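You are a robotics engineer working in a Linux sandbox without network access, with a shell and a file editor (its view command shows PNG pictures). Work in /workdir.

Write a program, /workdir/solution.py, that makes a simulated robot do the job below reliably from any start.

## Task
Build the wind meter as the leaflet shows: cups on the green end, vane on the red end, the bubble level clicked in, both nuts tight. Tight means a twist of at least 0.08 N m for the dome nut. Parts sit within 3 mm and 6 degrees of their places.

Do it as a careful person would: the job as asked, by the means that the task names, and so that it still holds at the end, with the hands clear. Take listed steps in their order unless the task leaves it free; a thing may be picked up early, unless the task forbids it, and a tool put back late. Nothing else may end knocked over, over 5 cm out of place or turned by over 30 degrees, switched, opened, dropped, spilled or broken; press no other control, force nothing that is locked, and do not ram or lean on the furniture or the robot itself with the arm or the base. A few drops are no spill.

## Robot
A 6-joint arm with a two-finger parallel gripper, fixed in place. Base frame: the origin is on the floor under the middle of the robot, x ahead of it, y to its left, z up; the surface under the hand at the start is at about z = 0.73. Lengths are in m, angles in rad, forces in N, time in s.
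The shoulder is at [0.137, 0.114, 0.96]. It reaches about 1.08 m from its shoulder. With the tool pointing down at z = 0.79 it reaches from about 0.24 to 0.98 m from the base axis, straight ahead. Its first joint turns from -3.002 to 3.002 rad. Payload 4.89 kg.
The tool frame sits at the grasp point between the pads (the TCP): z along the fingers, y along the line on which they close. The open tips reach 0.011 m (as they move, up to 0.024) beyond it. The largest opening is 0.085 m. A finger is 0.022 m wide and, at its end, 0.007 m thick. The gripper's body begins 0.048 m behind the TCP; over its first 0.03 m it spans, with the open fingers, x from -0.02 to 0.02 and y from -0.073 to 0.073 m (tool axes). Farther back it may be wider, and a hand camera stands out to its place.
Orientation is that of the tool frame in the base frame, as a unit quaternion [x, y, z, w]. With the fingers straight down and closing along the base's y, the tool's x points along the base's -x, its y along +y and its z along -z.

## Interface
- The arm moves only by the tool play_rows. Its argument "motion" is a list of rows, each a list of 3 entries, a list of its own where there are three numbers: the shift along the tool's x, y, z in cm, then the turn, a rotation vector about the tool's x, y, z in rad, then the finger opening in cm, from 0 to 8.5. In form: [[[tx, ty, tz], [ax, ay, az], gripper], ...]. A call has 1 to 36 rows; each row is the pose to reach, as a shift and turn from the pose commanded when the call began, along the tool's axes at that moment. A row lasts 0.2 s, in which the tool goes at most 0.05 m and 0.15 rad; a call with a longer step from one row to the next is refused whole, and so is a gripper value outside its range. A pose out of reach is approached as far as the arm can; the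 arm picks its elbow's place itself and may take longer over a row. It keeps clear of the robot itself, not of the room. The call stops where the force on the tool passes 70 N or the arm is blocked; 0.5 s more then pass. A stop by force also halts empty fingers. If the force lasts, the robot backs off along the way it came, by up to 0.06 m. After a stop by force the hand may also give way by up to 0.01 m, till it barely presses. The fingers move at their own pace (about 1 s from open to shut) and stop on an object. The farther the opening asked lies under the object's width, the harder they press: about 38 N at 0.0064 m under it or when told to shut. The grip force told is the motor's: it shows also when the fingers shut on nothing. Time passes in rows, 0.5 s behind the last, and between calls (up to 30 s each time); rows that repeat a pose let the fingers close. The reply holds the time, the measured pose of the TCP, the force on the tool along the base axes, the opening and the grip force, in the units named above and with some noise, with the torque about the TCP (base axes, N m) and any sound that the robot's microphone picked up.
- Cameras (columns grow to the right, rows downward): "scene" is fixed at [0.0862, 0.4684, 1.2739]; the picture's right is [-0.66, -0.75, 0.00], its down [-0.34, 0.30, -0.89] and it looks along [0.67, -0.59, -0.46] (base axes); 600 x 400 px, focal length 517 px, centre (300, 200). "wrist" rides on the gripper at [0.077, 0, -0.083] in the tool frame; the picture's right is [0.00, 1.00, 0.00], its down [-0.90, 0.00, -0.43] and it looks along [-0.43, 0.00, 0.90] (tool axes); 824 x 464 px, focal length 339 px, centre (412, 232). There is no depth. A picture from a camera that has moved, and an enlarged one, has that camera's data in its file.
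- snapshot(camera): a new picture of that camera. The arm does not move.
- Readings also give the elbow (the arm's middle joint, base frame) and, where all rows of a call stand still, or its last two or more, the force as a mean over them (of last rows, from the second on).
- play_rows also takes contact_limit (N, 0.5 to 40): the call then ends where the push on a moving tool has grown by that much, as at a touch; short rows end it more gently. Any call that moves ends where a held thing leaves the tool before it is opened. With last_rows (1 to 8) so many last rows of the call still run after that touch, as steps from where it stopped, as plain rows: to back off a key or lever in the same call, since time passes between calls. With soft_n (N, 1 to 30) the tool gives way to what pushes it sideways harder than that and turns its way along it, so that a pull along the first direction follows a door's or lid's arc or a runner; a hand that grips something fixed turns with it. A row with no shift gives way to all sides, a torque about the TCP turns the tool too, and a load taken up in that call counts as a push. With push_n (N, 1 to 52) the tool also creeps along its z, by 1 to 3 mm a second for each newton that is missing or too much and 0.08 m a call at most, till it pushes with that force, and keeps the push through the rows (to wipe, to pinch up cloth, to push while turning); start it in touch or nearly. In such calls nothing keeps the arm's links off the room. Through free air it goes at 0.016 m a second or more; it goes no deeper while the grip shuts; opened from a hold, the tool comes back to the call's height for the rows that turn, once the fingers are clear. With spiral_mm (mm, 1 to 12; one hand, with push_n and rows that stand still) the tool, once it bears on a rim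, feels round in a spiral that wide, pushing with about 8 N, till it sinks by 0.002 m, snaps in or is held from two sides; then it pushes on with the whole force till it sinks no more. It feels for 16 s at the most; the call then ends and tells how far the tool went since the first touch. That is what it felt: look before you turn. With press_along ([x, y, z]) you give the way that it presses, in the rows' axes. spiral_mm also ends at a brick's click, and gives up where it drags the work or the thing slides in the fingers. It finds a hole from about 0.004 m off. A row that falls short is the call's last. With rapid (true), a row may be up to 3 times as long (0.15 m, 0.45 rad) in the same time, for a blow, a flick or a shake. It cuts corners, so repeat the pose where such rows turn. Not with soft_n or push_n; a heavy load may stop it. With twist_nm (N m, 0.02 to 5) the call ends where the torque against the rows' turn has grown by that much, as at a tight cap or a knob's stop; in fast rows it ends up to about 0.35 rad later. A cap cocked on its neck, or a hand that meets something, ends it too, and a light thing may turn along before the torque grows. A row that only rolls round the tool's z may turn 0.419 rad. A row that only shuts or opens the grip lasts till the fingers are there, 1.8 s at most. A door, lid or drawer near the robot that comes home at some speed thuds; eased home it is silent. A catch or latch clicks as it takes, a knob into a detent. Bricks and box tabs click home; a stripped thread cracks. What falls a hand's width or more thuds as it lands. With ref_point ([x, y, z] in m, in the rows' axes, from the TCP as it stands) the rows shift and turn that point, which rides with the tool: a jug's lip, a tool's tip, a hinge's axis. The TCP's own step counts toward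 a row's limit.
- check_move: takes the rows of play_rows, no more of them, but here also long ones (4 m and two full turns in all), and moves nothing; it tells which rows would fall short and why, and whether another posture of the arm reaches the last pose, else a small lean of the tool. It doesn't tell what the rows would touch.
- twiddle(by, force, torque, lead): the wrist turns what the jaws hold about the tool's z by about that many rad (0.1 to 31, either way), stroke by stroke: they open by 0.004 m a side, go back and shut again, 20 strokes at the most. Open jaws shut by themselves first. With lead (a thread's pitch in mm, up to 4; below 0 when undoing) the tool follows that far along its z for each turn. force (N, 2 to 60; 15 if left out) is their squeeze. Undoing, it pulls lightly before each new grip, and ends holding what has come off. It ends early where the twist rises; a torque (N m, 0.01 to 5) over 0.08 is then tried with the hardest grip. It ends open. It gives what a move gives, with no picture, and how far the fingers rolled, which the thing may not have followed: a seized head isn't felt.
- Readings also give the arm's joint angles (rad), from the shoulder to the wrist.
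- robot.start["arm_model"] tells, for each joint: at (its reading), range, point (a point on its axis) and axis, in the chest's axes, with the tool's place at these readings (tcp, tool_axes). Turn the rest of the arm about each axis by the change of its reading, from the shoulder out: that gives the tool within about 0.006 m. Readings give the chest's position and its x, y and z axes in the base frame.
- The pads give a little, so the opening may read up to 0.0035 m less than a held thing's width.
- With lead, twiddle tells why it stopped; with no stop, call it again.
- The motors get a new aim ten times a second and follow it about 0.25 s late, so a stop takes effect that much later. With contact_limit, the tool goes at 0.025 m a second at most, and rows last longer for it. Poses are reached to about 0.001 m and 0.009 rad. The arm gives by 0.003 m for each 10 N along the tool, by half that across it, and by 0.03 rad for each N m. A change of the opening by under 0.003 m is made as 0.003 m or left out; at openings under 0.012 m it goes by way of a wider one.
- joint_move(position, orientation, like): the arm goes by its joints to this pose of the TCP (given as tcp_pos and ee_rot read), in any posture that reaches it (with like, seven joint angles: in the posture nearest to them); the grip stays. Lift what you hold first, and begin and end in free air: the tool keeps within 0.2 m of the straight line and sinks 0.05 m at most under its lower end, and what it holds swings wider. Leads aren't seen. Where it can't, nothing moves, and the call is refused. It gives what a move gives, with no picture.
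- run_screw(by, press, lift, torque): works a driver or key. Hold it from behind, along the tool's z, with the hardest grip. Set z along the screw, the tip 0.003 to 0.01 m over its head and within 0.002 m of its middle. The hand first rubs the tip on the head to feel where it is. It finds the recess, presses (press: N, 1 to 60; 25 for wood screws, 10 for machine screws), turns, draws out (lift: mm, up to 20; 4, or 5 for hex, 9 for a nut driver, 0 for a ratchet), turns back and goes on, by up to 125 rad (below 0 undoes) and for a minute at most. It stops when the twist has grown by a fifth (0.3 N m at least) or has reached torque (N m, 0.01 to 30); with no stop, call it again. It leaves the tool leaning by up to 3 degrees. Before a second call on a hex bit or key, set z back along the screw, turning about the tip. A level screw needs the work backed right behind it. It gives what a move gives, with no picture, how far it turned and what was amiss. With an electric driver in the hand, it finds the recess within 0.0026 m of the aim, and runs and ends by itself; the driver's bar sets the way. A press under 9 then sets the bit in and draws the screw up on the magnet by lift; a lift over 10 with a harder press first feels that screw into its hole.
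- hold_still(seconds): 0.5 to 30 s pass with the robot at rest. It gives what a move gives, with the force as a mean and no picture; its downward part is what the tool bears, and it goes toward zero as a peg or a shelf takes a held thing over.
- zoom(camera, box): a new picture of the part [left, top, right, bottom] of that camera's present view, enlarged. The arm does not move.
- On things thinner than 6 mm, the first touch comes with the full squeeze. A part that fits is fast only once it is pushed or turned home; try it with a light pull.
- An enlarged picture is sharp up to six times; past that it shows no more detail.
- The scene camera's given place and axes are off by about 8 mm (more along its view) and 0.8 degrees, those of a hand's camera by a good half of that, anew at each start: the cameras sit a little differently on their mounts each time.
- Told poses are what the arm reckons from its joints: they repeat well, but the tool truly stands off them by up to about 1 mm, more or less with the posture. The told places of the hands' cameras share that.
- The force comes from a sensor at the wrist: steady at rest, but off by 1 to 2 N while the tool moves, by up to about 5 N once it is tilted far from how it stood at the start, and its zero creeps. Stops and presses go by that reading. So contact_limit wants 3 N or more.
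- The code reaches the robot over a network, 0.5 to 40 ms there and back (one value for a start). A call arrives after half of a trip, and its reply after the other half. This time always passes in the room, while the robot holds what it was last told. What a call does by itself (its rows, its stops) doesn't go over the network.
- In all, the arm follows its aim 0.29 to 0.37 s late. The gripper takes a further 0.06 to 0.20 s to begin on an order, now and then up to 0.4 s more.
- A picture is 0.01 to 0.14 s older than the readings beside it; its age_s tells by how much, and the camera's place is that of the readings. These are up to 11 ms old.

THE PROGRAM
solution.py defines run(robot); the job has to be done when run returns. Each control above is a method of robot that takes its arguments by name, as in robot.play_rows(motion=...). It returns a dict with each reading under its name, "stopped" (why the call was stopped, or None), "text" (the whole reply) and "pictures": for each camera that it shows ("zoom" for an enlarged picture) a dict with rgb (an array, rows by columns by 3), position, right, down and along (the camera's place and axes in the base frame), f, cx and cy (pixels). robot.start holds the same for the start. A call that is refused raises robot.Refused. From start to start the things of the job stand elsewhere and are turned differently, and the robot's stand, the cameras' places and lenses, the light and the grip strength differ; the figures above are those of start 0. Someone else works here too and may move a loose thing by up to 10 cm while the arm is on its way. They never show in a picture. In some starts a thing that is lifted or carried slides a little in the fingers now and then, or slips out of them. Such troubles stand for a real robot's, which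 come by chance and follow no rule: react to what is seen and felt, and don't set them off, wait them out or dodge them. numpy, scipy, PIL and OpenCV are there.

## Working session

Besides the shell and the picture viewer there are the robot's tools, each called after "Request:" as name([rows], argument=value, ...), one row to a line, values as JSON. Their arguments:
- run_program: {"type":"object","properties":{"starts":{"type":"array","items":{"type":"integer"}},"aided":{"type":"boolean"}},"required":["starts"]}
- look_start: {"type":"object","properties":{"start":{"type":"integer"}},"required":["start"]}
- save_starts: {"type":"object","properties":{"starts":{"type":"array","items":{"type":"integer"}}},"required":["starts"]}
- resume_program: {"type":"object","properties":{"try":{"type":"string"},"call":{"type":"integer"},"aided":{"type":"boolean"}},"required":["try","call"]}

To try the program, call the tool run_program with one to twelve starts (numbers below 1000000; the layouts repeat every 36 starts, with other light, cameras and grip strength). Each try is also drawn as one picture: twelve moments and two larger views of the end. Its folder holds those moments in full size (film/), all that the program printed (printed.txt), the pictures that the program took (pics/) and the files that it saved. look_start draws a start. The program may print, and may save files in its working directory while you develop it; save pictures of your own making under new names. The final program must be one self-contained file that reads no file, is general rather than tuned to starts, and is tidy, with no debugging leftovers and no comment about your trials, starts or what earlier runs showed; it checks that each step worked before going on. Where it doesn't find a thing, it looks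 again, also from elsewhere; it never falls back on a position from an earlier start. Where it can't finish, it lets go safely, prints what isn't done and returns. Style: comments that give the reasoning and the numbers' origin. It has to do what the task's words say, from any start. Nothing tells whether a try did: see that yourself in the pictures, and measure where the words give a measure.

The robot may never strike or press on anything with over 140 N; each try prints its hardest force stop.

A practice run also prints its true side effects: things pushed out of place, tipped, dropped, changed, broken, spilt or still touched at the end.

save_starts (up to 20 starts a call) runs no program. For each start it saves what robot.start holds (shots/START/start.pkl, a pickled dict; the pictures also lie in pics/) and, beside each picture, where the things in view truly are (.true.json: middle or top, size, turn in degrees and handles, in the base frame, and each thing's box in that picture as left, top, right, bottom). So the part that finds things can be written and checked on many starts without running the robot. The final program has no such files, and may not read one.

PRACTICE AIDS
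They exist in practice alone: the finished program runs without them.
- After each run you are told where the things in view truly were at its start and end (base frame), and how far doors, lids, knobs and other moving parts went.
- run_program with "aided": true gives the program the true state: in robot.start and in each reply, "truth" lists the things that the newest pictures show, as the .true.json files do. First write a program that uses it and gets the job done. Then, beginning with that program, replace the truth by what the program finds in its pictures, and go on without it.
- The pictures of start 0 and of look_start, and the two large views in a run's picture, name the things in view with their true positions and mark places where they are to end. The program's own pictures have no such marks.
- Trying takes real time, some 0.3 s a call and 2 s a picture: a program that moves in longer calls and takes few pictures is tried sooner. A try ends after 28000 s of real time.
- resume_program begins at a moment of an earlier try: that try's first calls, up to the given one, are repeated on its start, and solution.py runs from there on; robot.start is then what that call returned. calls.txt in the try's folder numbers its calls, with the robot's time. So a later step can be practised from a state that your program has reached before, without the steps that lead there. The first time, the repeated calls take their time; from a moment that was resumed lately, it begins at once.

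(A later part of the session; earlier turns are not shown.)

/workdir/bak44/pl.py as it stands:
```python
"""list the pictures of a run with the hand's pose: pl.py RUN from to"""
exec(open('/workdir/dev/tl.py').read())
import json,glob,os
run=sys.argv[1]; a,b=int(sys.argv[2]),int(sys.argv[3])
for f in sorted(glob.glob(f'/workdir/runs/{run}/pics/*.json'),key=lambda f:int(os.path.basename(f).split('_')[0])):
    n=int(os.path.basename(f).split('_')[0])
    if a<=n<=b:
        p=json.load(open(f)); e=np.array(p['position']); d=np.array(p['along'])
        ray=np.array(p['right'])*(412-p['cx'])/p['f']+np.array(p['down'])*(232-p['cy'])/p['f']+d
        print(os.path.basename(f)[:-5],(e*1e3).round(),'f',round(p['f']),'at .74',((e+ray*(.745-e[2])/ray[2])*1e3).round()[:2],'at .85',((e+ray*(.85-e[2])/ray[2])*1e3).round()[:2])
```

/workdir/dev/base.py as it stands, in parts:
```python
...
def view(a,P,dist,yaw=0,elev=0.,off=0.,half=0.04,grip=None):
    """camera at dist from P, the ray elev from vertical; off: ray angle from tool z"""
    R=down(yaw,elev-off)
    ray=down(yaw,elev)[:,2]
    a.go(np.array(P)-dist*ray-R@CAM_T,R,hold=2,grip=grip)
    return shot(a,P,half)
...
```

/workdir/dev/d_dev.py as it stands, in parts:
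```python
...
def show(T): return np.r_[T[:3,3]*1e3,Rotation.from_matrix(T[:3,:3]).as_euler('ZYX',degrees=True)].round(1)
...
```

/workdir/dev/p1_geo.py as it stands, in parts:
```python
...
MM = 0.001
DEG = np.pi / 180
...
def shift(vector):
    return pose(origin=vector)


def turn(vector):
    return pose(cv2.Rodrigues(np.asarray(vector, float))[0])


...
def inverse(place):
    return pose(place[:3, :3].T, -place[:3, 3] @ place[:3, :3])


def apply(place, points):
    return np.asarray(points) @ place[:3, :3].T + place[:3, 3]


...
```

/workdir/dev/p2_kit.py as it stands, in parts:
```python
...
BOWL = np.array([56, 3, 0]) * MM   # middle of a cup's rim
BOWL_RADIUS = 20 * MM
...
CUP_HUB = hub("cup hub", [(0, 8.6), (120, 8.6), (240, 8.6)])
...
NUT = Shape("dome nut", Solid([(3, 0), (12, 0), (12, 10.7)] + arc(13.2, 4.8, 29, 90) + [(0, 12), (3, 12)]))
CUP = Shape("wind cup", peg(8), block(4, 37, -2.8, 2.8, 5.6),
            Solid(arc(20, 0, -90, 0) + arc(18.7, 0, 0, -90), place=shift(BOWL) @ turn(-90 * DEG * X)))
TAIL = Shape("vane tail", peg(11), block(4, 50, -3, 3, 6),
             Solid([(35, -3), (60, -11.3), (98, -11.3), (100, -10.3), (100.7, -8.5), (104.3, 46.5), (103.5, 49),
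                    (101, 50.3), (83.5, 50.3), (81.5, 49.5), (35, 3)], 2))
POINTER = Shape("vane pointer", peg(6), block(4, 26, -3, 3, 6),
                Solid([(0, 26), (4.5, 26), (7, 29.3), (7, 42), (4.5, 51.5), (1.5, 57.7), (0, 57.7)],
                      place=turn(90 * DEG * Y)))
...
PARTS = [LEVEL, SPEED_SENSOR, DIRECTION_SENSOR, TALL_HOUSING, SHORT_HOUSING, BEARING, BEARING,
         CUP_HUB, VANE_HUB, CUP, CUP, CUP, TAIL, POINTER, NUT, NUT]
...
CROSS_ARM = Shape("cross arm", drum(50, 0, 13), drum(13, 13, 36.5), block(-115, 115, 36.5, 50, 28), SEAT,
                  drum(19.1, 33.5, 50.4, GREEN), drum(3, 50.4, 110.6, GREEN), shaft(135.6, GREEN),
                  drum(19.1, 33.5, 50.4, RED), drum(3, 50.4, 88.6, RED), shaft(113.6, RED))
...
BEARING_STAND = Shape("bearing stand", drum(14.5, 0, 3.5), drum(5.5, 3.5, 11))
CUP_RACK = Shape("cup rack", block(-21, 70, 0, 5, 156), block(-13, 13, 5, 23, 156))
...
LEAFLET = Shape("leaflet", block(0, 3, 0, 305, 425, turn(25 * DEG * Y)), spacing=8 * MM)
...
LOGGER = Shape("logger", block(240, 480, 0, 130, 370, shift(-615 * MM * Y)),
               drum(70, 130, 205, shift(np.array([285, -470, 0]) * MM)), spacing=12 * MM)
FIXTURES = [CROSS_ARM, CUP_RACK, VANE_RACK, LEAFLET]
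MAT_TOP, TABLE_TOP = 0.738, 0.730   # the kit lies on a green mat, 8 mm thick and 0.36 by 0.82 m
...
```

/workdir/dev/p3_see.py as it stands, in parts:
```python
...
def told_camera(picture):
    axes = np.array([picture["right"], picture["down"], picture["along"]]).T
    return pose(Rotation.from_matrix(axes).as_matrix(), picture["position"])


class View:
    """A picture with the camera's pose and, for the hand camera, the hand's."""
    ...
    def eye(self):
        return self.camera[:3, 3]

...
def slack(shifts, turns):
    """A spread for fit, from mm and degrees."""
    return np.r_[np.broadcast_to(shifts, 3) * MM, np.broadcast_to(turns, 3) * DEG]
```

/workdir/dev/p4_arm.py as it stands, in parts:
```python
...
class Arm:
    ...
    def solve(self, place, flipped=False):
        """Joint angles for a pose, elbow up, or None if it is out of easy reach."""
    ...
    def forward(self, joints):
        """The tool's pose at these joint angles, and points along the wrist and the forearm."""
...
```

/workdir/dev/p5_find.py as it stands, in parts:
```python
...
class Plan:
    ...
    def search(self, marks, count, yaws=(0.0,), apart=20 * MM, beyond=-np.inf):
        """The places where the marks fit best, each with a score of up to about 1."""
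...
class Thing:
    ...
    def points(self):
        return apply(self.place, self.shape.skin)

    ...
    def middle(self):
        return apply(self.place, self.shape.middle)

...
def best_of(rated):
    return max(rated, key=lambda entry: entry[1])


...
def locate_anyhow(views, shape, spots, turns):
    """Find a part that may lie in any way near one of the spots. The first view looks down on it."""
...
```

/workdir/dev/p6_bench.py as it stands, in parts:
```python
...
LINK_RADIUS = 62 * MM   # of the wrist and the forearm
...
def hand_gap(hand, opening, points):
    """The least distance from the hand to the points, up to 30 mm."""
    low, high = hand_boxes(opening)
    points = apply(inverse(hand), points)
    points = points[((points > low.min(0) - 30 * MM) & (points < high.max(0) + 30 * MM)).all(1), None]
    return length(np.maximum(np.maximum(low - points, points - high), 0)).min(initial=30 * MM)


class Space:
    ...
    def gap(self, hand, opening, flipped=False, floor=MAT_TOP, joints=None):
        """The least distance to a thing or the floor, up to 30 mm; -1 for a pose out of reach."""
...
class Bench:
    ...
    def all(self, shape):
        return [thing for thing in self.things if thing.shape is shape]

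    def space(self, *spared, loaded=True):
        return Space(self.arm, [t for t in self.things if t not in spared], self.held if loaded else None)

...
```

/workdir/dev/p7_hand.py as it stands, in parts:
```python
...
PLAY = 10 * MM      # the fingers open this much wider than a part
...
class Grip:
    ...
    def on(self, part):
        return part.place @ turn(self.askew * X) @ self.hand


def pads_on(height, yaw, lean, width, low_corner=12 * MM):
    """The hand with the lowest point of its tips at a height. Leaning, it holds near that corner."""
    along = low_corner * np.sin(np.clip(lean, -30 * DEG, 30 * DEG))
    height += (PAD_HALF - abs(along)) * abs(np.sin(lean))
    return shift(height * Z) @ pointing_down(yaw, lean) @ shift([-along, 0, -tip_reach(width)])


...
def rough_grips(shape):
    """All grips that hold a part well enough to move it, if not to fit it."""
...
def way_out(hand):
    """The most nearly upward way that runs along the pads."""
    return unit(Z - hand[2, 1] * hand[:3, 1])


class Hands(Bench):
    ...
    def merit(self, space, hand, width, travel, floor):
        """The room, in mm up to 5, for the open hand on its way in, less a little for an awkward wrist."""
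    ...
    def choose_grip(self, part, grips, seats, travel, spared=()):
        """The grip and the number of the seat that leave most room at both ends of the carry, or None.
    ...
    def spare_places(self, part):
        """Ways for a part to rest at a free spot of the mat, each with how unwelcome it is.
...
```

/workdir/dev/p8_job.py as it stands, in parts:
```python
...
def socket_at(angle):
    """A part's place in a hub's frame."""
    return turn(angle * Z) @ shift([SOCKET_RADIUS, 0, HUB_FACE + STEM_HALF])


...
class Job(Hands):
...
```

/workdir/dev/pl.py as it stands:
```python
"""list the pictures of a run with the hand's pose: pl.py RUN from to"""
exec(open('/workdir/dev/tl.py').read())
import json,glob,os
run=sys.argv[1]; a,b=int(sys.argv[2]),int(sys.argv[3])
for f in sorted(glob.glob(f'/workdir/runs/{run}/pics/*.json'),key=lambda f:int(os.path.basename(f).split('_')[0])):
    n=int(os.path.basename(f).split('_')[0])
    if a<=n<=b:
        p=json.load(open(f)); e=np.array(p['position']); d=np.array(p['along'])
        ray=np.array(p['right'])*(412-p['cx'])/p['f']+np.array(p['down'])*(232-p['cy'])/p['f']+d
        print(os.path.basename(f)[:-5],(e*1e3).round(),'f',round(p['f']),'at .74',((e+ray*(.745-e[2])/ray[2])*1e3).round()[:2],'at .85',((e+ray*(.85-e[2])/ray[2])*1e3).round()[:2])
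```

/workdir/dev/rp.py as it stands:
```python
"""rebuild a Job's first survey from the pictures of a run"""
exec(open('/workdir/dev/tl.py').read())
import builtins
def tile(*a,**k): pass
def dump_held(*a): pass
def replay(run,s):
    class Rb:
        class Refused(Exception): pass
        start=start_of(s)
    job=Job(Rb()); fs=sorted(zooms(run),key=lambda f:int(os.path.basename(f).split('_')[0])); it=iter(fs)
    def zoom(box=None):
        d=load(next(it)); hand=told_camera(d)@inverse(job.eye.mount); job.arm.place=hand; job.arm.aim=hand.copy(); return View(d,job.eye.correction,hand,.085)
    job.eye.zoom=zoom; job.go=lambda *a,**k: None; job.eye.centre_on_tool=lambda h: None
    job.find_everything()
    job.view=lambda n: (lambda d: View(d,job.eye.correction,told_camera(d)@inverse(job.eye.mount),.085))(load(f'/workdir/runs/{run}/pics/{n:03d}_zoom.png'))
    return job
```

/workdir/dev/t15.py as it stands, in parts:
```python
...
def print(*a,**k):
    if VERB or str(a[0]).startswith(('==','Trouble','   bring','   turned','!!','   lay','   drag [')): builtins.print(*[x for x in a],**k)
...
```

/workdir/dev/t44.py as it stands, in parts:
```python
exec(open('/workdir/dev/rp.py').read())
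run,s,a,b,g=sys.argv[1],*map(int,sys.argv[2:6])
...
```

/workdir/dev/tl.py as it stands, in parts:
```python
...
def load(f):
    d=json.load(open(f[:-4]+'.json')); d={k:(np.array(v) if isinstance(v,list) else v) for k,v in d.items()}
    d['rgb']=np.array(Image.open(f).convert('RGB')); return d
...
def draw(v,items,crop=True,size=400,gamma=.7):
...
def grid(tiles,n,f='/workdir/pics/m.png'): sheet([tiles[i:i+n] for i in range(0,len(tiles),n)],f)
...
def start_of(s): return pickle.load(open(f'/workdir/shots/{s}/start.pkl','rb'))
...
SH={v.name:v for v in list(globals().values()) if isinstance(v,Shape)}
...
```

```bash
cd /workdir/dev; python pl.py 046_start30 470 560 | cut -c1-130 | grep -v "f 508"; tail -1 ../runs/046_start30/calls.txt; ls -la --time-style=full-iso ../runs/046_start*/printed.txt
```

```text
474_zoom [812. 250. 917.] f 983 at .74 [845. 260.] at .85 [825. 254.]
476_zoom [738. 240. 880.] f 899 at .74 [851. 259.] at .85 [763. 244.]
482_zoom [840. 162. 869.] f 1748 at .74 [831. 226.] at .85 [839. 172.]
485_zoom [ 840.  135. 1001.] f 862 at .74 [886. 113.] at .85 [867. 122.]
487_zoom [ 776.  172. 1002.] f 1070 at .74 [923.  91.] at .85 [863. 124.]
489_zoom [822. 139. 998.] f 1757 at .74 [946.  88.] at .85 [895. 109.]
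495_zoom [ 883.  113. 1019.] f 673 at .74 [928.  91.] at .85 [911.  99.]
497_zoom [852.   8. 982.] f 904 at .74 [957. 195.] at .85 [910. 112.]
499_zoom [851. 247. 912.] f 1001 at .74 [908. 260.] at .85 [872. 252.]
501_zoom [807. 294. 882.] f 944 at .74 [910. 257.] at .85 [831. 286.]
507_zoom [904. 161. 869.] f 1748 at .74 [893. 225.] at .85 [902. 171.]
510_zoom [ 866.   91. 1001.] f 864 at .74 [858. 139.] at .85 [861. 119.]
512_zoom [ 873.   17. 1001.] f 1074 at .74 [854. 185.] at .85 [862. 116.]
514_zoom [868.  73. 997.] f 1746 at .74 [852. 208.] at .85 [858. 152.]
522_zoom [ 836.  168. 1019.] f 1122 at .74 [892. 177.] at .85 [871. 174.]
524_zoom [775. 165. 992.] f 1042 at .74 [942. 178.] at .85 [871. 172.]
527_zoom [ 578. -435.  921.] f 712 at .74 [ 601. -459.] at .85 [ 587. -444.]
529_zoom [ 493. -473.  885.] f 907 at .74 [ 614. -453.] at .85 [ 523. -468.]
544_zoom [1051.  268.  896.] f 841 at .74 [1077.  289.] at .85 [1059.  275.]
548_zoom [954. 190. 912.] f 1148 at .74 [1067.  283.] at .85 [996. 225.]
698 1502.8 s play_rows
-rw-r--r-- 1 agent agent 1257 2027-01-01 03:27:07.820334007 +0000 ../runs/046_start30/printed.txt
-rw-r--r-- 1 agent agent  655 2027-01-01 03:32:18.984345379 +0000 ../runs/046_start31/printed.txt
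-rw-r--r-- 1 agent agent  946 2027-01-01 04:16:28.276442209 +0000 ../runs/046_start62/printed.txt
-rw-r--r-- 1 agent agent  700 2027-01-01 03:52:36.712389886 +0000 ../runs/046_start64/printed.txt
```

View /workdir/runs/046_start30/film.png

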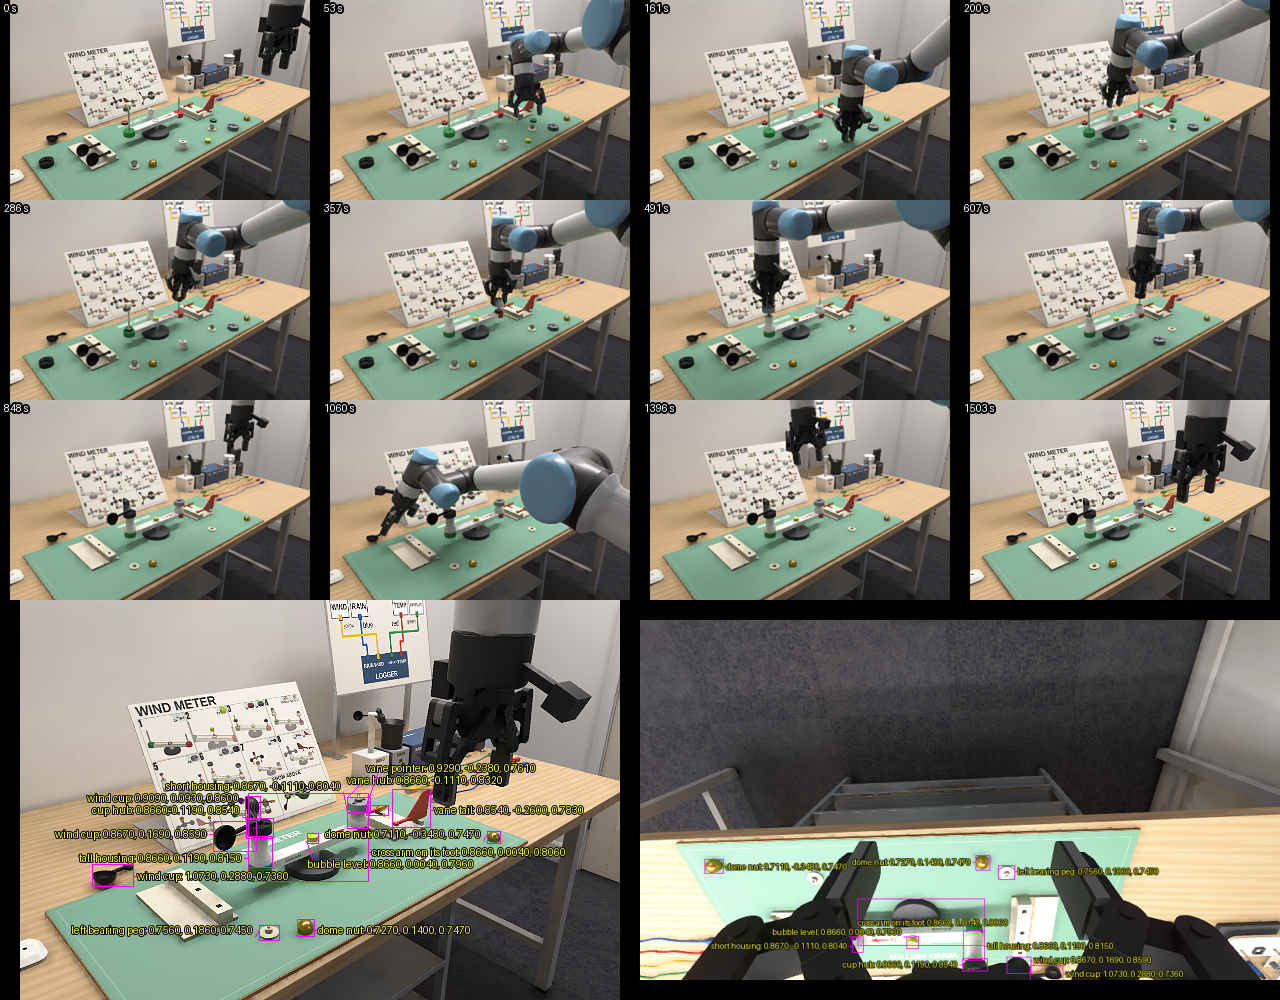

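Request:
save_starts(starts=[30,31])

```text
shots/30: start.pkl, pics/000_scene.true.json, pics/000_wrist.true.json
shots/31: start.pkl, pics/000_scene.true.json, pics/000_wrist.true.json
```

```bash
cd /workdir/dev; cat > t46.py <<'E'
exec(open('/workdir/dev/rp.py').read())
job=replay('046_start30',30)
print('base',job.arm.base,'mat',show(job.mat)); print([(t.shape.name,show(t.place).round().tolist(),round(t.score,2)) for t in job.things if t.shape in (CUP,LEAFLET,CUP_RACK)])
pickle.dump((job.eye.correction,job.mat,[(t.shape.name,t.place) for t in job.things if t.shape not in (BEARING_STAND,LOGGER)]),open('/tmp/k30.pkl','wb'))
vs=[job.view(544),job.view(548)]
place,met=locate_anyhow(vs,CUP,[shift([1.075,.285,TABLE_TOP])],np.pi); print('cup',show(place),met)
part=Thing(CUP,place); job.things=[t for t in job.things if t.shape in (LEAFLET,CUP_RACK,CROSS_ARM,LOGGER)]+[part]
pickle.dump(place,open('/tmp/cup30.pkl','wb'))
here=job.space(part); floor=part.points[:,2].min(); print('floor',floor,'bowl',apply(place,BOWL))
import collections; c=collections.Counter()
for g in rough_grips(CUP):
    h=g.on(part)
    if h[2,2]>-.6: c['flat']+=1; continue
    ok=[job.arm.solve(shift(d*MM*way_out(h))@h) is not None for d in (0,15,45)]
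    if not all(ok): c['reach',tuple(ok)]+=1; continue
    gaps=[here.gap(shift(d*MM*way_out(h))@h,g.width+PLAY,False,floor) for d in (1.5,15,45)]
    if min(gaps)<.5*MM:
        c['room',min(hand_gap(shift(d*MM*way_out(h))@h,g.width+PLAY,here.points) for d in (1.5,15,45))<.5*MM]+=1; continue
    if hand_gap(h,g.width+7*MM,part.points)<.5*MM: c['self']+=1; continue
    c['ok']+=1; print(show(h),g.width,g.cost)
print(c)
draw_=[draw(v,[(CUP,place)]) for v in vs]; grid(draw_,2)
E
timeout 150 python -u t46.py 2>&1 | tail -25 | cut -c1-420
```

```text
base [ 0.0599 -0.0001  0.9598] mat [848.53   7.7  738.    -0.59   0.     0.  ]
[('leaflet', [1078.0, -51.0, 730.0, 0.0, 0.0, 0.0], np.float64(0.88)), ('cup rack', [898.0, 220.0, 738.0, 89.0, 0.0, -0.0], np.float64(0.48)), ('wind cup', [837.0, 220.0, 762.0, 88.0, 5.0, 3.0], np.float64(0.8)), ('wind cup', [897.0, 220.0, 762.0, 89.0, 5.0, 3.0], np.float64(0.76)), ('wind cup', [1089.0, 257.0, 736.0, 120.0, -10.0, 87.0], np.float64(0.62))]
cup [1027.22  261.85  741.69   50.14   -3.92  101.79] 0.6231611164667543
floor 0.7284651764909623 bowl [1.0634 0.3042 0.7484]
[1023.99  282.72  759.55 -120.03   14.02 -135.24] 0.006 4.432153143350473
[1023.99  282.72  759.55   59.97  -14.02  135.24] 0.006 4.432153143350473
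[1027.19  286.55  759.9  -120.03   14.02 -135.24] 0.006 4.432153143350473
[1027.19  286.55  759.9    59.97  -14.02  135.24] 0.006 4.432153143350473
[1025.82  273.92  762.85 -109.2    41.63 -148.26] 0.006 5.409537524467298
[1025.82  273.92  762.85   70.8   -41.63  148.26] 0.006 5.409537524467298
[1009.74  274.44  764.18  135.76   48.06  174.13] 0.008 2.5
[1009.74  274.44  764.18  -44.24  -48.06 -174.13] 0.008 2.5
[1006.39  277.7   758.98  135.76   48.06  174.13] 0.008 2.5
[1006.39  277.7   758.98  -44.24  -48.06 -174.13] 0.008 2.5
[1003.03  280.96  753.77  135.76   48.06  174.13] 0.008 2.5
[1003.03  280.96  753.77  -44.24  -48.06 -174.13] 0.008 2.5
[1014.07  270.59  766.75  137.57   33.13  175.32] 0.008 2.5
[1014.07  270.59  766.75  -42.43  -33.13 -175.32] 0.008 2.5
[1009.74  274.54  762.93  137.57   33.13  175.32] 0.008 2.5
[1009.74  274.54  762.93  -42.43  -33.13 -175.32] 0.008 2.5
[1006.33  277.88  757.43  137.57   33.13  175.32] 0.008 1.5
[1006.33  277.88  757.43  -42.43  -33.13 -175.32] 0.008 1.5
[1005.42  278.5   759.1   137.57   33.13  175.32] 0.008 2.5
[1005.42  278.5   759.1   -42.43  -33.13 -175.32] 0.008 2.5
Counter({'flat': 1308, ('reach', (False, False, False)): 450, ('room', np.False_): 42, 'ok': 20, ('room', np.True_): 10, ('reach', (False, False, True)): 8, 'self': 2})
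```

```bash
cd /workdir/dev; cat > t47.py <<'E'
exec(open('/workdir/dev/rp.py').read())
class Rb:
    class Refused(Exception): pass
    start=start_of(30)
job=Job(Rb()); cor,job.mat,things=pickle.load(open('/tmp/k30.pkl','rb'))
job.things=[Thing(SH[a],b) for a,b in things]+[Thing(LOGGER,job.mat)] if 'SH' in globals() else [Thing({s.name:s for s in PARTS+FIXTURES}[a],b) for a,b in things]+[Thing(LOGGER,job.mat)]
view=lambda n: (lambda d: View(d,cor,told_camera(d)@inverse(job.eye.mount),.085))(load(f'/workdir/runs/046_start30/pics/{n:03d}_zoom.png'))
part=max(job.all(CUP),key=lambda t:t.middle[0]); vs=[view(544),view(548)]
part.place,met=best_of(search(vs,CUP,part.place@turn(roll*X),slack(4,[12,5,4])) for roll in np.array([0,-25,25])*DEG)
print('cup',show(part.place),met); pickle.dump(part.place,open('/tmp/cup30.pkl','wb'))
job.things=[t for t in job.things if t.shape in (LEAFLET,CUP_RACK,CROSS_ARM,LOGGER)]+[part]
here=job.space(part); floor=part.points[:,2].min(); print('floor',floor,'bowl',apply(part.place,BOWL))
import collections; c=collections.Counter()
for g in rough_grips(CUP):
    h=g.on(part)
    if h[2,2]>-.4: c['flat']+=1; continue
    ok=[job.arm.solve(shift(d*MM*way_out(h))@h) is not None for d in (0,15,45)]
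    if not all(ok): c['reach',tuple(ok)]+=1; continue
    gaps=[here.gap(shift(d*MM*way_out(h))@h,g.width+PLAY,False,floor) for d in (1.5,15,45)]
    hg=min(hand_gap(shift(d*MM*way_out(h))@h,g.width+PLAY,here.points) for d in (1.5,15,45))
    sg=hand_gap(h,g.width+7*MM,part.points)
    print(show(h).round().tolist(),g.width,round(g.cost,1),'zz %.2f'%h[2,2],'gaps',(np.array(gaps)/MM).round(1),'hand %.1f self %.1f'%(hg/MM,sg/MM))
print(c)
grid([draw(v,[(CUP,part.place)]) for v in vs],2)
E
timeout 100 python -u t47.py 2>&1 | cut -c1-170 > /tmp/b1.txt; head -2 /tmp/b1.txt; tail -n +3 /tmp/b1.txt | awk 'NR%2==1' | tail -50; tail -1 /tmp/b1.txt
```

```text
cup [1090.06  257.11  733.73  119.6   -12.16   90.43] 0.7898255364068679
floor 0.7284780374008056 bowl [1.0634 0.3042 0.7485]
[1071.0, 261.0, 747.0, -60.0, 12.0, -125.0] 0.006 2.4 zz -0.57 gaps [-41.6 -28.7  -6.8] hand 0.0 self 1.0
[1069.0, 260.0, 749.0, -60.0, 12.0, -125.0] 0.006 3.9 zz -0.57 gaps [-39.  -26.4  -5.1] hand 0.0 self 1.0
[1066.0, 265.0, 750.0, 108.0, -4.0, 127.0] 0.006 2.9 zz -0.60 gaps [-25.2 -12.6   0. ] hand 0.0 self 2.0
[1066.0, 265.0, 750.0, -72.0, 4.0, -127.0] 0.006 2.9 zz -0.60 gaps [-25.2 -12.6   0. ] hand 0.0 self 2.0
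[1064.0, 270.0, 751.0, 97.0, 5.0, 127.0] 0.006 3.4 zz -0.60 gaps [-26.2 -13.7   0. ] hand 0.0 self 2.4
[1064.0, 270.0, 751.0, -83.0, -5.0, -127.0] 0.006 3.4 zz -0.60 gaps [-26.2 -13.7   0. ] hand 0.0 self 2.4
[1060.0, 273.0, 753.0, 86.0, 13.0, 125.0] 0.006 5.4 zz -0.56 gaps [-12.2  -3.3   2.1] hand 0.0 self 2.5
[1068.0, 266.0, 748.0, -60.0, 12.0, -125.0] 0.006 2.4 zz -0.57 gaps [-40.  -27.1  -3.8] hand 0.0 self 2.6
[1066.0, 264.0, 750.0, -60.0, 12.0, -125.0] 0.006 3.9 zz -0.57 gaps [-37.4 -24.4  -2.2] hand 0.0 self 2.6
[1064.0, 270.0, 751.0, 108.0, -4.0, 127.0] 0.006 2.9 zz -0.60 gaps [-23.4 -10.3   0. ] hand 0.0 self 2.6
[1064.0, 270.0, 751.0, -72.0, 4.0, -127.0] 0.006 2.9 zz -0.60 gaps [-23.4 -10.3   0. ] hand 0.0 self 2.6
[1061.0, 274.0, 752.0, 97.0, 5.0, 127.0] 0.006 3.4 zz -0.60 gaps [-24.5 -12.4   1. ] hand 0.0 self 0.9
[1061.0, 274.0, 752.0, -83.0, -5.0, -127.0] 0.006 3.4 zz -0.60 gaps [-24.5 -12.4   1. ] hand 0.0 self 0.9
[1070.0, 241.0, 751.0, -170.0, 57.0, 157.0] 0.008 2.5 zz -0.50 gaps [-53.1 -44.1 -39.5] hand 0.0 self 3.0
[1064.0, 241.0, 738.0, -170.0, 57.0, 157.0] 0.008 1.5 zz -0.50 gaps [-47.6 -48.2 -33.8] hand 0.0 self 1.8
[1075.0, 243.0, 755.0, -162.0, 43.0, 163.0] 0.008 2.5 zz -0.70 gaps [-55.6 -56.  -28.7] hand 4.3 self 1.4
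[1070.0, 242.0, 750.0, -162.0, 43.0, 163.0] 0.008 2.5 zz -0.70 gaps [-53.5 -55.7 -33.3] hand 3.1 self 1.4
[1066.0, 241.0, 744.0, -162.0, 43.0, 163.0] 0.008 1.5 zz -0.70 gaps [-50.4 -52.5 -38.6] hand 2.0 self 1.4
[1065.0, 240.0, 745.0, -162.0, 43.0, 163.0] 0.008 2.5 zz -0.70 gaps [-49.7 -51.8 -36.9] hand 3.1 self 2.7
[1051.0, 306.0, 759.0, 154.0, 50.0, 167.0] 0.04 2.0 zz -0.62 gaps [ 2.3 14.5 12.2] hand 17.8 self 3.5
[1050.0, 304.0, 758.0, 136.0, 45.0, 146.0] 0.04 3.0 zz -0.59 gaps [-7.2 -3.3 -4.3] hand 3.3 self 3.5
[1053.0, 302.0, 761.0, 146.0, 32.0, 152.0] 0.04 3.0 zz -0.75 gaps [-35.6 -29.6  -6.4] hand 10.6 self 3.5
Counter({'flat': 1158, ('reach', (False, False, False)): 580, ('reach', (False, False, True)): 30, ('reach', (False, True, True)): 28})
Counter({'flat': 1158, ('reach', (False, False, False)): 580, ('reach', (False, False, True)): 30, ('reach', (False, True, True)): 28})
```

View /workdir/pics/m.png

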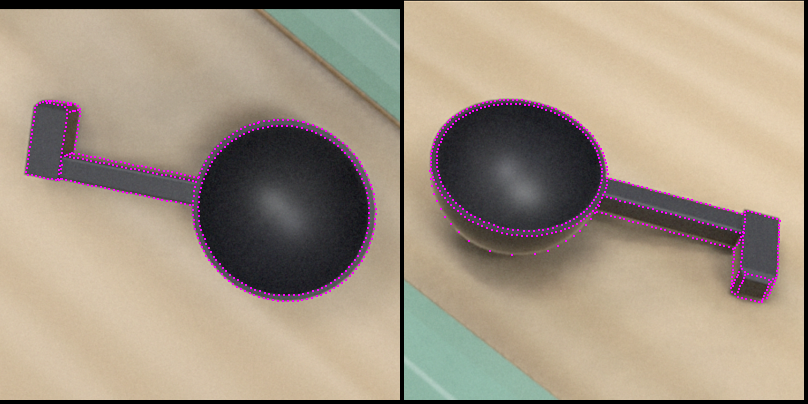

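```bash
cd /workdir/dev; cat > t48.py <<'E'
exec(open('/workdir/dev/rp.py').read())
class Rb:
    class Refused(Exception): pass
    start=start_of(30)
job=Job(Rb()); cor,job.mat,things=pickle.load(open('/tmp/k30.pkl','rb'))
job.things=[Thing(SH[a],b) for a,b in things]+[Thing(LOGGER,job.mat)]
part=max(job.all(CUP),key=lambda t:t.middle[0]); true=pickle.load(open('/tmp/cup30.pkl','rb'))
hub=shift([.866,.119,.738+.1045])@turn(-143*DEG*Z)
job.things=[t for t in job.things if t.shape in FIXTURES+[LOGGER,NUT,TAIL,POINTER]]+[part,Thing(CUP_HUB,hub)]+[Thing(CUP,hub@socket_at(a*DEG)) for a in (120,240)]
rng=np.random.default_rng(0)
for k in range(int(sys.argv[1])):
    part.place=true if k==0 else shift(rng.normal(0,1,3)*MM*(1,1,.3))@true@turn(rng.normal(0,1,3)*(4,1,2)*DEG)
    t0=time.time(); places=job.spare_places(part); gs=rough_grips(CUP); here=job.space(part); floor=part.points[:,2].min()
    ok=[g for g in gs if g.on(part)[2,2]<-.6 and job.merit(here,g.on(part),g.width,30*MM,floor)>-np.inf]
    ch=job.choose_grip(part,gs,places,10*MM)
    print(k,len(gs),len(places),'ok here',len(ok),ch and (show(ch[0].on(part)).round().tolist(),ch[0].width,ch[0].cost,show(places[ch[1]][0]).round().tolist()),round(time.time()-t0))
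E
timeout 60 python -u t48.py 4 2>&1 | grep -v "^   grip" | cut -c1-220
```

```text
0 1840 174 ok here 0 None 2
1 1840 174 ok here 0 None 2
2 1840 174 ok here 0 None 2
3 1840 174 ok here 0 None 2
```

```bash
cd /workdir/dev; python - <<'E'
s=open('t48.py').read(); s=s[:s.index('rng=')]
s+='''
part.place=true; here=job.space(part); floor=part.points[:,2].min(); width=2*BOWL_RADIUS
import collections; c=collections.Counter()
for around, askew, lean, depth in itertools.product(range(30,151,15), (0, 15, -15), np.arange(-180,180,5)*DEG,(6,)):
    across = shift(BOWL) @ turn((90 - around) * DEG * Y) @ turn((90 - askew) * DEG * X)
    hand = across @ turn(lean * Y) @ pads_on(-depth * MM, 0, 0, width)
    h=part.place@hand
    if h[2,2]>-.42 or hand_gap(hand, width + 3 * MM, CUP.skin) <= 1 * MM: continue
    for yaw in (0,np.pi):
        h=part.place@hand@turn(yaw*Z)
        js=[job.arm.solve(shift(d*MM*way_out(h))@h) for d in (0,15,45)]
        if any(j is None for j in js): c['reach']+=1; continue
        gaps=[here.gap(shift(d*MM*way_out(h))@h,width+PLAY,False,floor) for d in (1.5,15,45)]
        links=job.arm.forward(js[0])[1]; dist,idx=here.tree.query(links)
        print(around,askew,round(lean/DEG),round(yaw),'zz %.2f'%h[2,2],(np.array(gaps)/MM).round(1),'link %.0f'%((dist.min()-LINK_RADIUS)/MM),(here.points[idx[dist.argmin()]]/MM).round(),'hand %.1f'%(hand_gap(h,width+PLAY,here.points)/MM))
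print(c)
'''
open('t49.py','w').write(s)
E
timeout 60 python -u t49.py | awk '$4==0' | cut -c1-150 | head -70
```

```text
30 0 110 0 zz -0.44 [-38.9 -29.5 -17.5] link -40 [820. 212. 761.] hand 0.0
30 0 115 0 zz -0.51 [-22.4 -17.8 -29.7] link -24 [820. 207. 761.] hand 1.7
30 0 120 0 zz -0.59 [-26.7 -33.6 -35.1] link -26 [846. 127. 842.] hand 1.8
30 0 125 0 zz -0.65 [-42.4 -42.6 -28.5] link -42 [846. 127. 842.] hand 1.8
30 0 130 0 zz -0.71 [-49.8 -40.  -22.6] link -51 [846. 127. 858.] hand 3.9
30 0 135 0 zz -0.77 [-43.9 -36.9 -11.6] link -44 [854. 194. 880.] hand 15.7
30 -15 110 0 zz -0.44 [-38.3 -28.3 -16.6] link -39 [821. 233. 761.] hand 0.0
30 -15 115 0 zz -0.52 [-20.4 -15.1 -26.4] link -22 [821. 233. 761.] hand 0.0
30 -15 120 0 zz -0.59 [-24.5 -30.  -30.8] link -24 [855. 182. 842.] hand 0.0
30 -15 125 0 zz -0.66 [-37.9 -37.7 -36.5] link -38 [856. 174. 847.] hand 0.0
30 -15 130 0 zz -0.72 [-47.  -46.4 -26.8] link -47 [857. 170. 869.] hand 7.5
45 0 110 0 zz -0.48 [-34.5 -21.1 -28.9] link -36 [826. 207. 761.] hand 8.7
45 0 115 0 zz -0.55 [-21.7 -30.2 -32.6] link -21 [854. 194. 843.] hand 13.8
45 0 120 0 zz -0.62 [-39.2 -38.8 -37. ] link -39 [854. 191. 842.] hand 17.8
45 0 125 0 zz -0.69 [-40.5 -42.7 -34.5] link -41 [855. 184. 843.] hand 18.6
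45 0 130 0 zz -0.75 [-53.2 -46.  -18.4] link -53 [856. 178. 878.] hand 20.8
45 15 110 0 zz -0.46 [-33.7 -23.6 -11.8] link -35 [820. 207. 761.] hand 0.0
45 15 115 0 zz -0.52 [-19.1 -13.2 -16.9] link -20 [821. 233. 761.] hand 0.0
45 15 120 0 zz -0.59 [-19.4 -22.9 -25.4] link -19 [856. 179. 843.] hand 2.4
45 15 125 0 zz -0.65 [-33.6 -34.5 -26.1] link -33 [850. 132. 842.] hand 7.1
45 15 130 0 zz -0.70 [-45.4 -40.2 -19.5] link -45 [848. 129. 858.] hand 10.6
45 15 135 0 zz -0.75 [-42.2 -36.1 -14.7] link -44 [847. 127. 858.] hand 10.6
45 15 140 0 zz -0.79 [-44.1 -32.1  -3.3] link -45 [855. 185. 881.] hand 12.3
```

```bash
cd /workdir/dev; python - <<'E'
s=open('t49.py').read()
i=s.index('hub=shift'); j=s.index('part.place=true')
s=s[:i]+"job.things=[t for t in job.things if len(sys.argv)<2 or t.shape in FIXTURES+[LOGGER] or t is part]\n"+s[j:]
s=s.replace("range(30,151,15), (0, 15, -15), np.arange(-180,180,5)*DEG","range(35,66,5), (0, 10,20, -10), np.arange(100,146,2.5)*DEG").replace("for yaw in (0,np.pi):","for yaw in (0,):").replace("        print(around","        if min(gaps)>-12*MM: print(around")
open('t50.py','w').write(s)
E
timeout 60 python -u t50.py | cut -c1-150 | head -30 > /tmp/b1.txt & timeout 60 python -u t50.py bare | cut -c1-150 | head -30; wait; echo; cat /tmp/b1.txt; sed -n 1,55p p4_arm.py
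```

```text
35 0 120 0 zz -0.60 [-8.3 -7.4 -8.9] link -9 [855. 131. 788.] hand 8.6
35 -10 117 0 zz -0.57 [-5.7  6.9  9. ] link -6 [821. 233. 761.] hand 9.0
35 -10 120 0 zz -0.61 [0.3 6.2 6.3] link 3 [859. 135. 788.] hand 9.4
35 -10 123 0 zz -0.64 [3.3 3.3 4.4] link 3 [868. 122. 839.] hand 9.7
35 -10 125 0 zz -0.67 [0.1 0.2 4.5] link 0 [868. 122. 850.] hand 10.0
35 -10 128 0 zz -0.70 [-3.1 -2.9  6.3] link -3 [868. 122. 862.] hand 10.6
35 -10 130 0 zz -0.73 [-6.3 -4.1  9.6] link -6 [868. 122. 872.] hand 13.4
35 -10 132 0 zz -0.76 [-7.9 -3.2 14.4] link -8 [870. 123. 872.] hand 17.9
40 0 117 0 zz -0.58 [-5.6  6.1  4.2] link -4 [821. 233. 761.] hand 11.6
40 0 120 0 zz -0.61 [0.3 2.4 0.1] link 2 [859. 135. 788.] hand 12.2
40 0 123 0 zz -0.64 [-0.9 -2.  -3. ] link -1 [868. 122. 839.] hand 13.4
40 0 125 0 zz -0.68 [-5.6 -6.7 -4. ] link -5 [868. 122. 850.] hand 15.2
40 0 128 0 zz -0.71 [-10.4 -11.4  -3.3] link -10 [868. 122. 862.] hand 17.3
40 10 120 0 zz -0.59 [-10.7  -7.9  -8.6] link -11 [855. 131. 788.] hand 7.6
40 -10 117 0 zz -0.58 [-3.9  9.6 22.1] link -2 [829. 207. 761.] hand 18.9
40 -10 120 0 zz -0.62 [ 2.1 15.6 19.4] link 10 [832. 207. 761.] hand 20.2
40 -10 123 0 zz -0.65 [ 8.1 15.8 18.1] link 16 [868. 122. 844.] hand 20.9
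40 -10 125 0 zz -0.68 [ 9.9 12.7 18.3] link 13 [868. 122. 856.] hand 21.7
45 0 115 0 zz -0.55 [-10.1   3.3  20.6] link -12 [829. 207. 761.] hand 13.8
45 0 117 0 zz -0.59 [-3.7  9.7 16.4] link 0 [829. 207. 761.] hand 16.3
45 0 120 0 zz -0.62 [ 2.3 14.5 12.2] link 12 [832. 207. 761.] hand 17.8
45 0 123 0 zz -0.66 [5.8 9.9 9.5] link 11 [868. 122. 844.] hand 18.0
45 0 125 0 zz -0.69 [6.  5.  8.4] link 6 [868. 122. 856.] hand 18.6
45 0 128 0 zz -0.72 [1.3 0.7 8.9] link 1 [868. 122. 867.] hand 19.6
45 0 130 0 zz -0.75 [-3.4 -1.7 10.8] link -3 [870. 123. 872.] hand 20.8
45 10 117 0 zz -0.57 [-5.  4.  3.] link -6 [821. 233. 761.] hand 5.2
45 10 120 0 zz -0.60 [ 0.   1.  -1.7] link -1 [859. 135. 788.] hand 7.6
45 10 123 0 zz -0.63 [-2.8 -4.3 -6.2] link -3 [868. 122. 836.] hand 10.1
45 10 125 0 zz -0.66 [-8.5 -9.9 -9. ] link -8 [868. 122. 847.] hand 12.5
45 20 123 0 zz -0.60 [-11.8 -10.2  -7.3] link -13 [853. 129. 788.] hand 0.0

35 0 120 0 zz -0.60 [-8.3 -7.4 -8.9] link -9 [855. 131. 788.] hand 7.8
35 -10 117 0 zz -0.57 [-7.5  3.4  9. ] link -9 [836. 266. 775.] hand 6.4
35 -10 120 0 zz -0.61 [0.3 6.2 6.3] link -0 [836. 266. 775.] hand 6.4
35 -10 123 0 zz -0.64 [3.3 3.3 4.4] link 3 [868. 122. 839.] hand 6.4
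35 -10 125 0 zz -0.67 [0.1 0.2 4.5] link 0 [868. 122. 850.] hand 6.7
35 -10 128 0 zz -0.70 [-3.1 -2.9  6.3] link -3 [868. 122. 862.] hand 8.0
35 -10 130 0 zz -0.73 [-6.3 -4.1  9.6] link -6 [868. 122. 872.] hand 10.2
35 -10 132 0 zz -0.76 [-7.9 -3.2 14.4] link -8 [870. 123. 872.] hand 13.1
40 0 117 0 zz -0.58 [-5.6  5.8  4.2] link -7 [836. 266. 775.] hand 4.9
40 0 120 0 zz -0.61 [0.3 2.4 0.1] link 2 [859. 135. 788.] hand 4.9
40 0 123 0 zz -0.64 [-0.9 -2.  -3. ] link -1 [868. 122. 839.] hand 5.2
40 0 125 0 zz -0.68 [-5.6 -6.7 -4. ] link -5 [868. 122. 850.] hand 6.0
40 0 128 0 zz -0.71 [-10.4 -11.4  -3.3] link -10 [868. 122. 862.] hand 7.0
40 10 120 0 zz -0.59 [-10.7  -7.9  -8.6] link -11 [855. 131. 788.] hand 0.0
40 -10 117 0 zz -0.58 [-10.3   1.8  17.8] link -12 [836. 272. 777.] hand 10.2
40 -10 120 0 zz -0.62 [-0.5 10.2 19.4] link -2 [836. 272. 777.] hand 10.2
40 -10 123 0 zz -0.65 [ 8.1 10.2 18.1] link 8 [836. 272. 777.] hand 10.2
40 -10 125 0 zz -0.68 [ 9.9 10.5 18.3] link 13 [868. 122. 856.] hand 10.2
45 0 117 0 zz -0.59 [-8.4  0.  16.4] link -10 [836. 272. 777.] hand 0.0
45 0 120 0 zz -0.62 [ 0.   0.  12.2] link 0 [836. 272. 777.] hand 0.0
45 0 123 0 zz -0.66 [0.  0.2 9.5] link 11 [836. 269. 776.] hand 0.0
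45 0 125 0 zz -0.69 [0.  5.  8.4] link 6 [868. 122. 856.] hand 0.0
45 0 128 0 zz -0.72 [0.  0.7 8.9] link 1 [868. 122. 867.] hand 0.0
45 0 130 0 zz -0.75 [-3.4 -1.7 10.8] link -3 [870. 123. 872.] hand 3.3
45 10 117 0 zz -0.57 [-7.  0.  3.] link -8 [836. 266. 775.] hand 0.0
45 10 120 0 zz -0.60 [ 0.   0.  -1.7] link -1 [859. 135. 788.] hand 0.0
45 10 123 0 zz -0.63 [-2.8 -4.3 -6.2] link -3 [868. 122. 836.] hand 0.0
45 10 125 0 zz -0.66 [-8.5 -9.9 -9. ] link -8 [868. 122. 847.] hand 0.0
45 20 123 0 zz -0.60 [-11.8 -10.2  -7.3] link -13 [853. 129. 788.] hand 0.0
50 10 117 0 zz -0.58 [-10.1   0.   14.2] link -12 [836. 272. 777.] hand 0.0
# ----------------------------------------------------------------------------------------
# The arm and the hand camera
# ----------------------------------------------------------------------------------------

ROW_SHIFT, ROW_TURN, ROWS = 0.045, 0.13, 36     # a little under the limits of play_rows
STIFFNESS = 2.2 / MM    # with which the tool presses, in N for each m that its aim lies deeper


class Arm:
    """Moves by absolute poses, and works out beforehand which of them the arm reaches."""

    def __init__(self, robot):
        self.robot = robot
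        model = robot.start["arm_model"]
        real = [k for k, axis in enumerate(model["axis"]) if np.any(axis)]
        self.real, self.limits = real, np.array(model["range"])[real]
        base, shoulder, elbow, wrist, bend, _ = np.array(model["point"])[real]
        sideways, outward = np.array(model["axis"])[real][[1, 4]]
        self.base = base + robot.start["chest position"]
        self.upper_arm, self.forearm = (length(v - (v @ sideways) * sideways) for v in (elbow - shoulder, wrist - elbow))
        self.side_step = (bend - base) @ sideways
        self.wrist_step = abs((model["tcp"] - bend) @ outward)
        self.hand_length = (model["tcp"] - bend) @ np.array(model["tool_axes"][2])
        self.offset = np.zeros(3)
        self.told = ""      # the replies since it was last cleared, with the sounds heard
        self.note(robot.start)
        self.aim = self.place.copy()
        self.zero = self.force      # what the force read when the tool last stood in free air
        self.opening = min(self.width, 85 * MM)
        self.loaded = False     # whether a part is meant to be between the fingers

    def note(self, reply):
        self.place = pose(Rotation.from_quat(reply["ee_rot"]).as_matrix(), reply["tcp_pos"] + self.offset)
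        self.joints = np.array(reply["joint angles"])[self.real]
        self.force = np.array(reply.get("mean force", reply["ft_force"]))
        self.width = reply["grip_width"]
        self.told += reply["text"]
        return reply["stopped"]

    def agree_with(self, hand):
        """The told places of tool and camera differ by up to 1 mm, with the posture.

        Things are measured by the camera, so each picture's word on the hand is taken.
        """
        change = shift(hand[:3, 3] - self.place[:3, 3])
        self.offset, self.place, self.aim = apply(change, self.offset), change @ self.place, change @ self.aim

    @property
    def flipped(self):
        return self.joints[4] < 0

    @property
    def holding(self):
        return self.width > self.opening + 2 * MM
```

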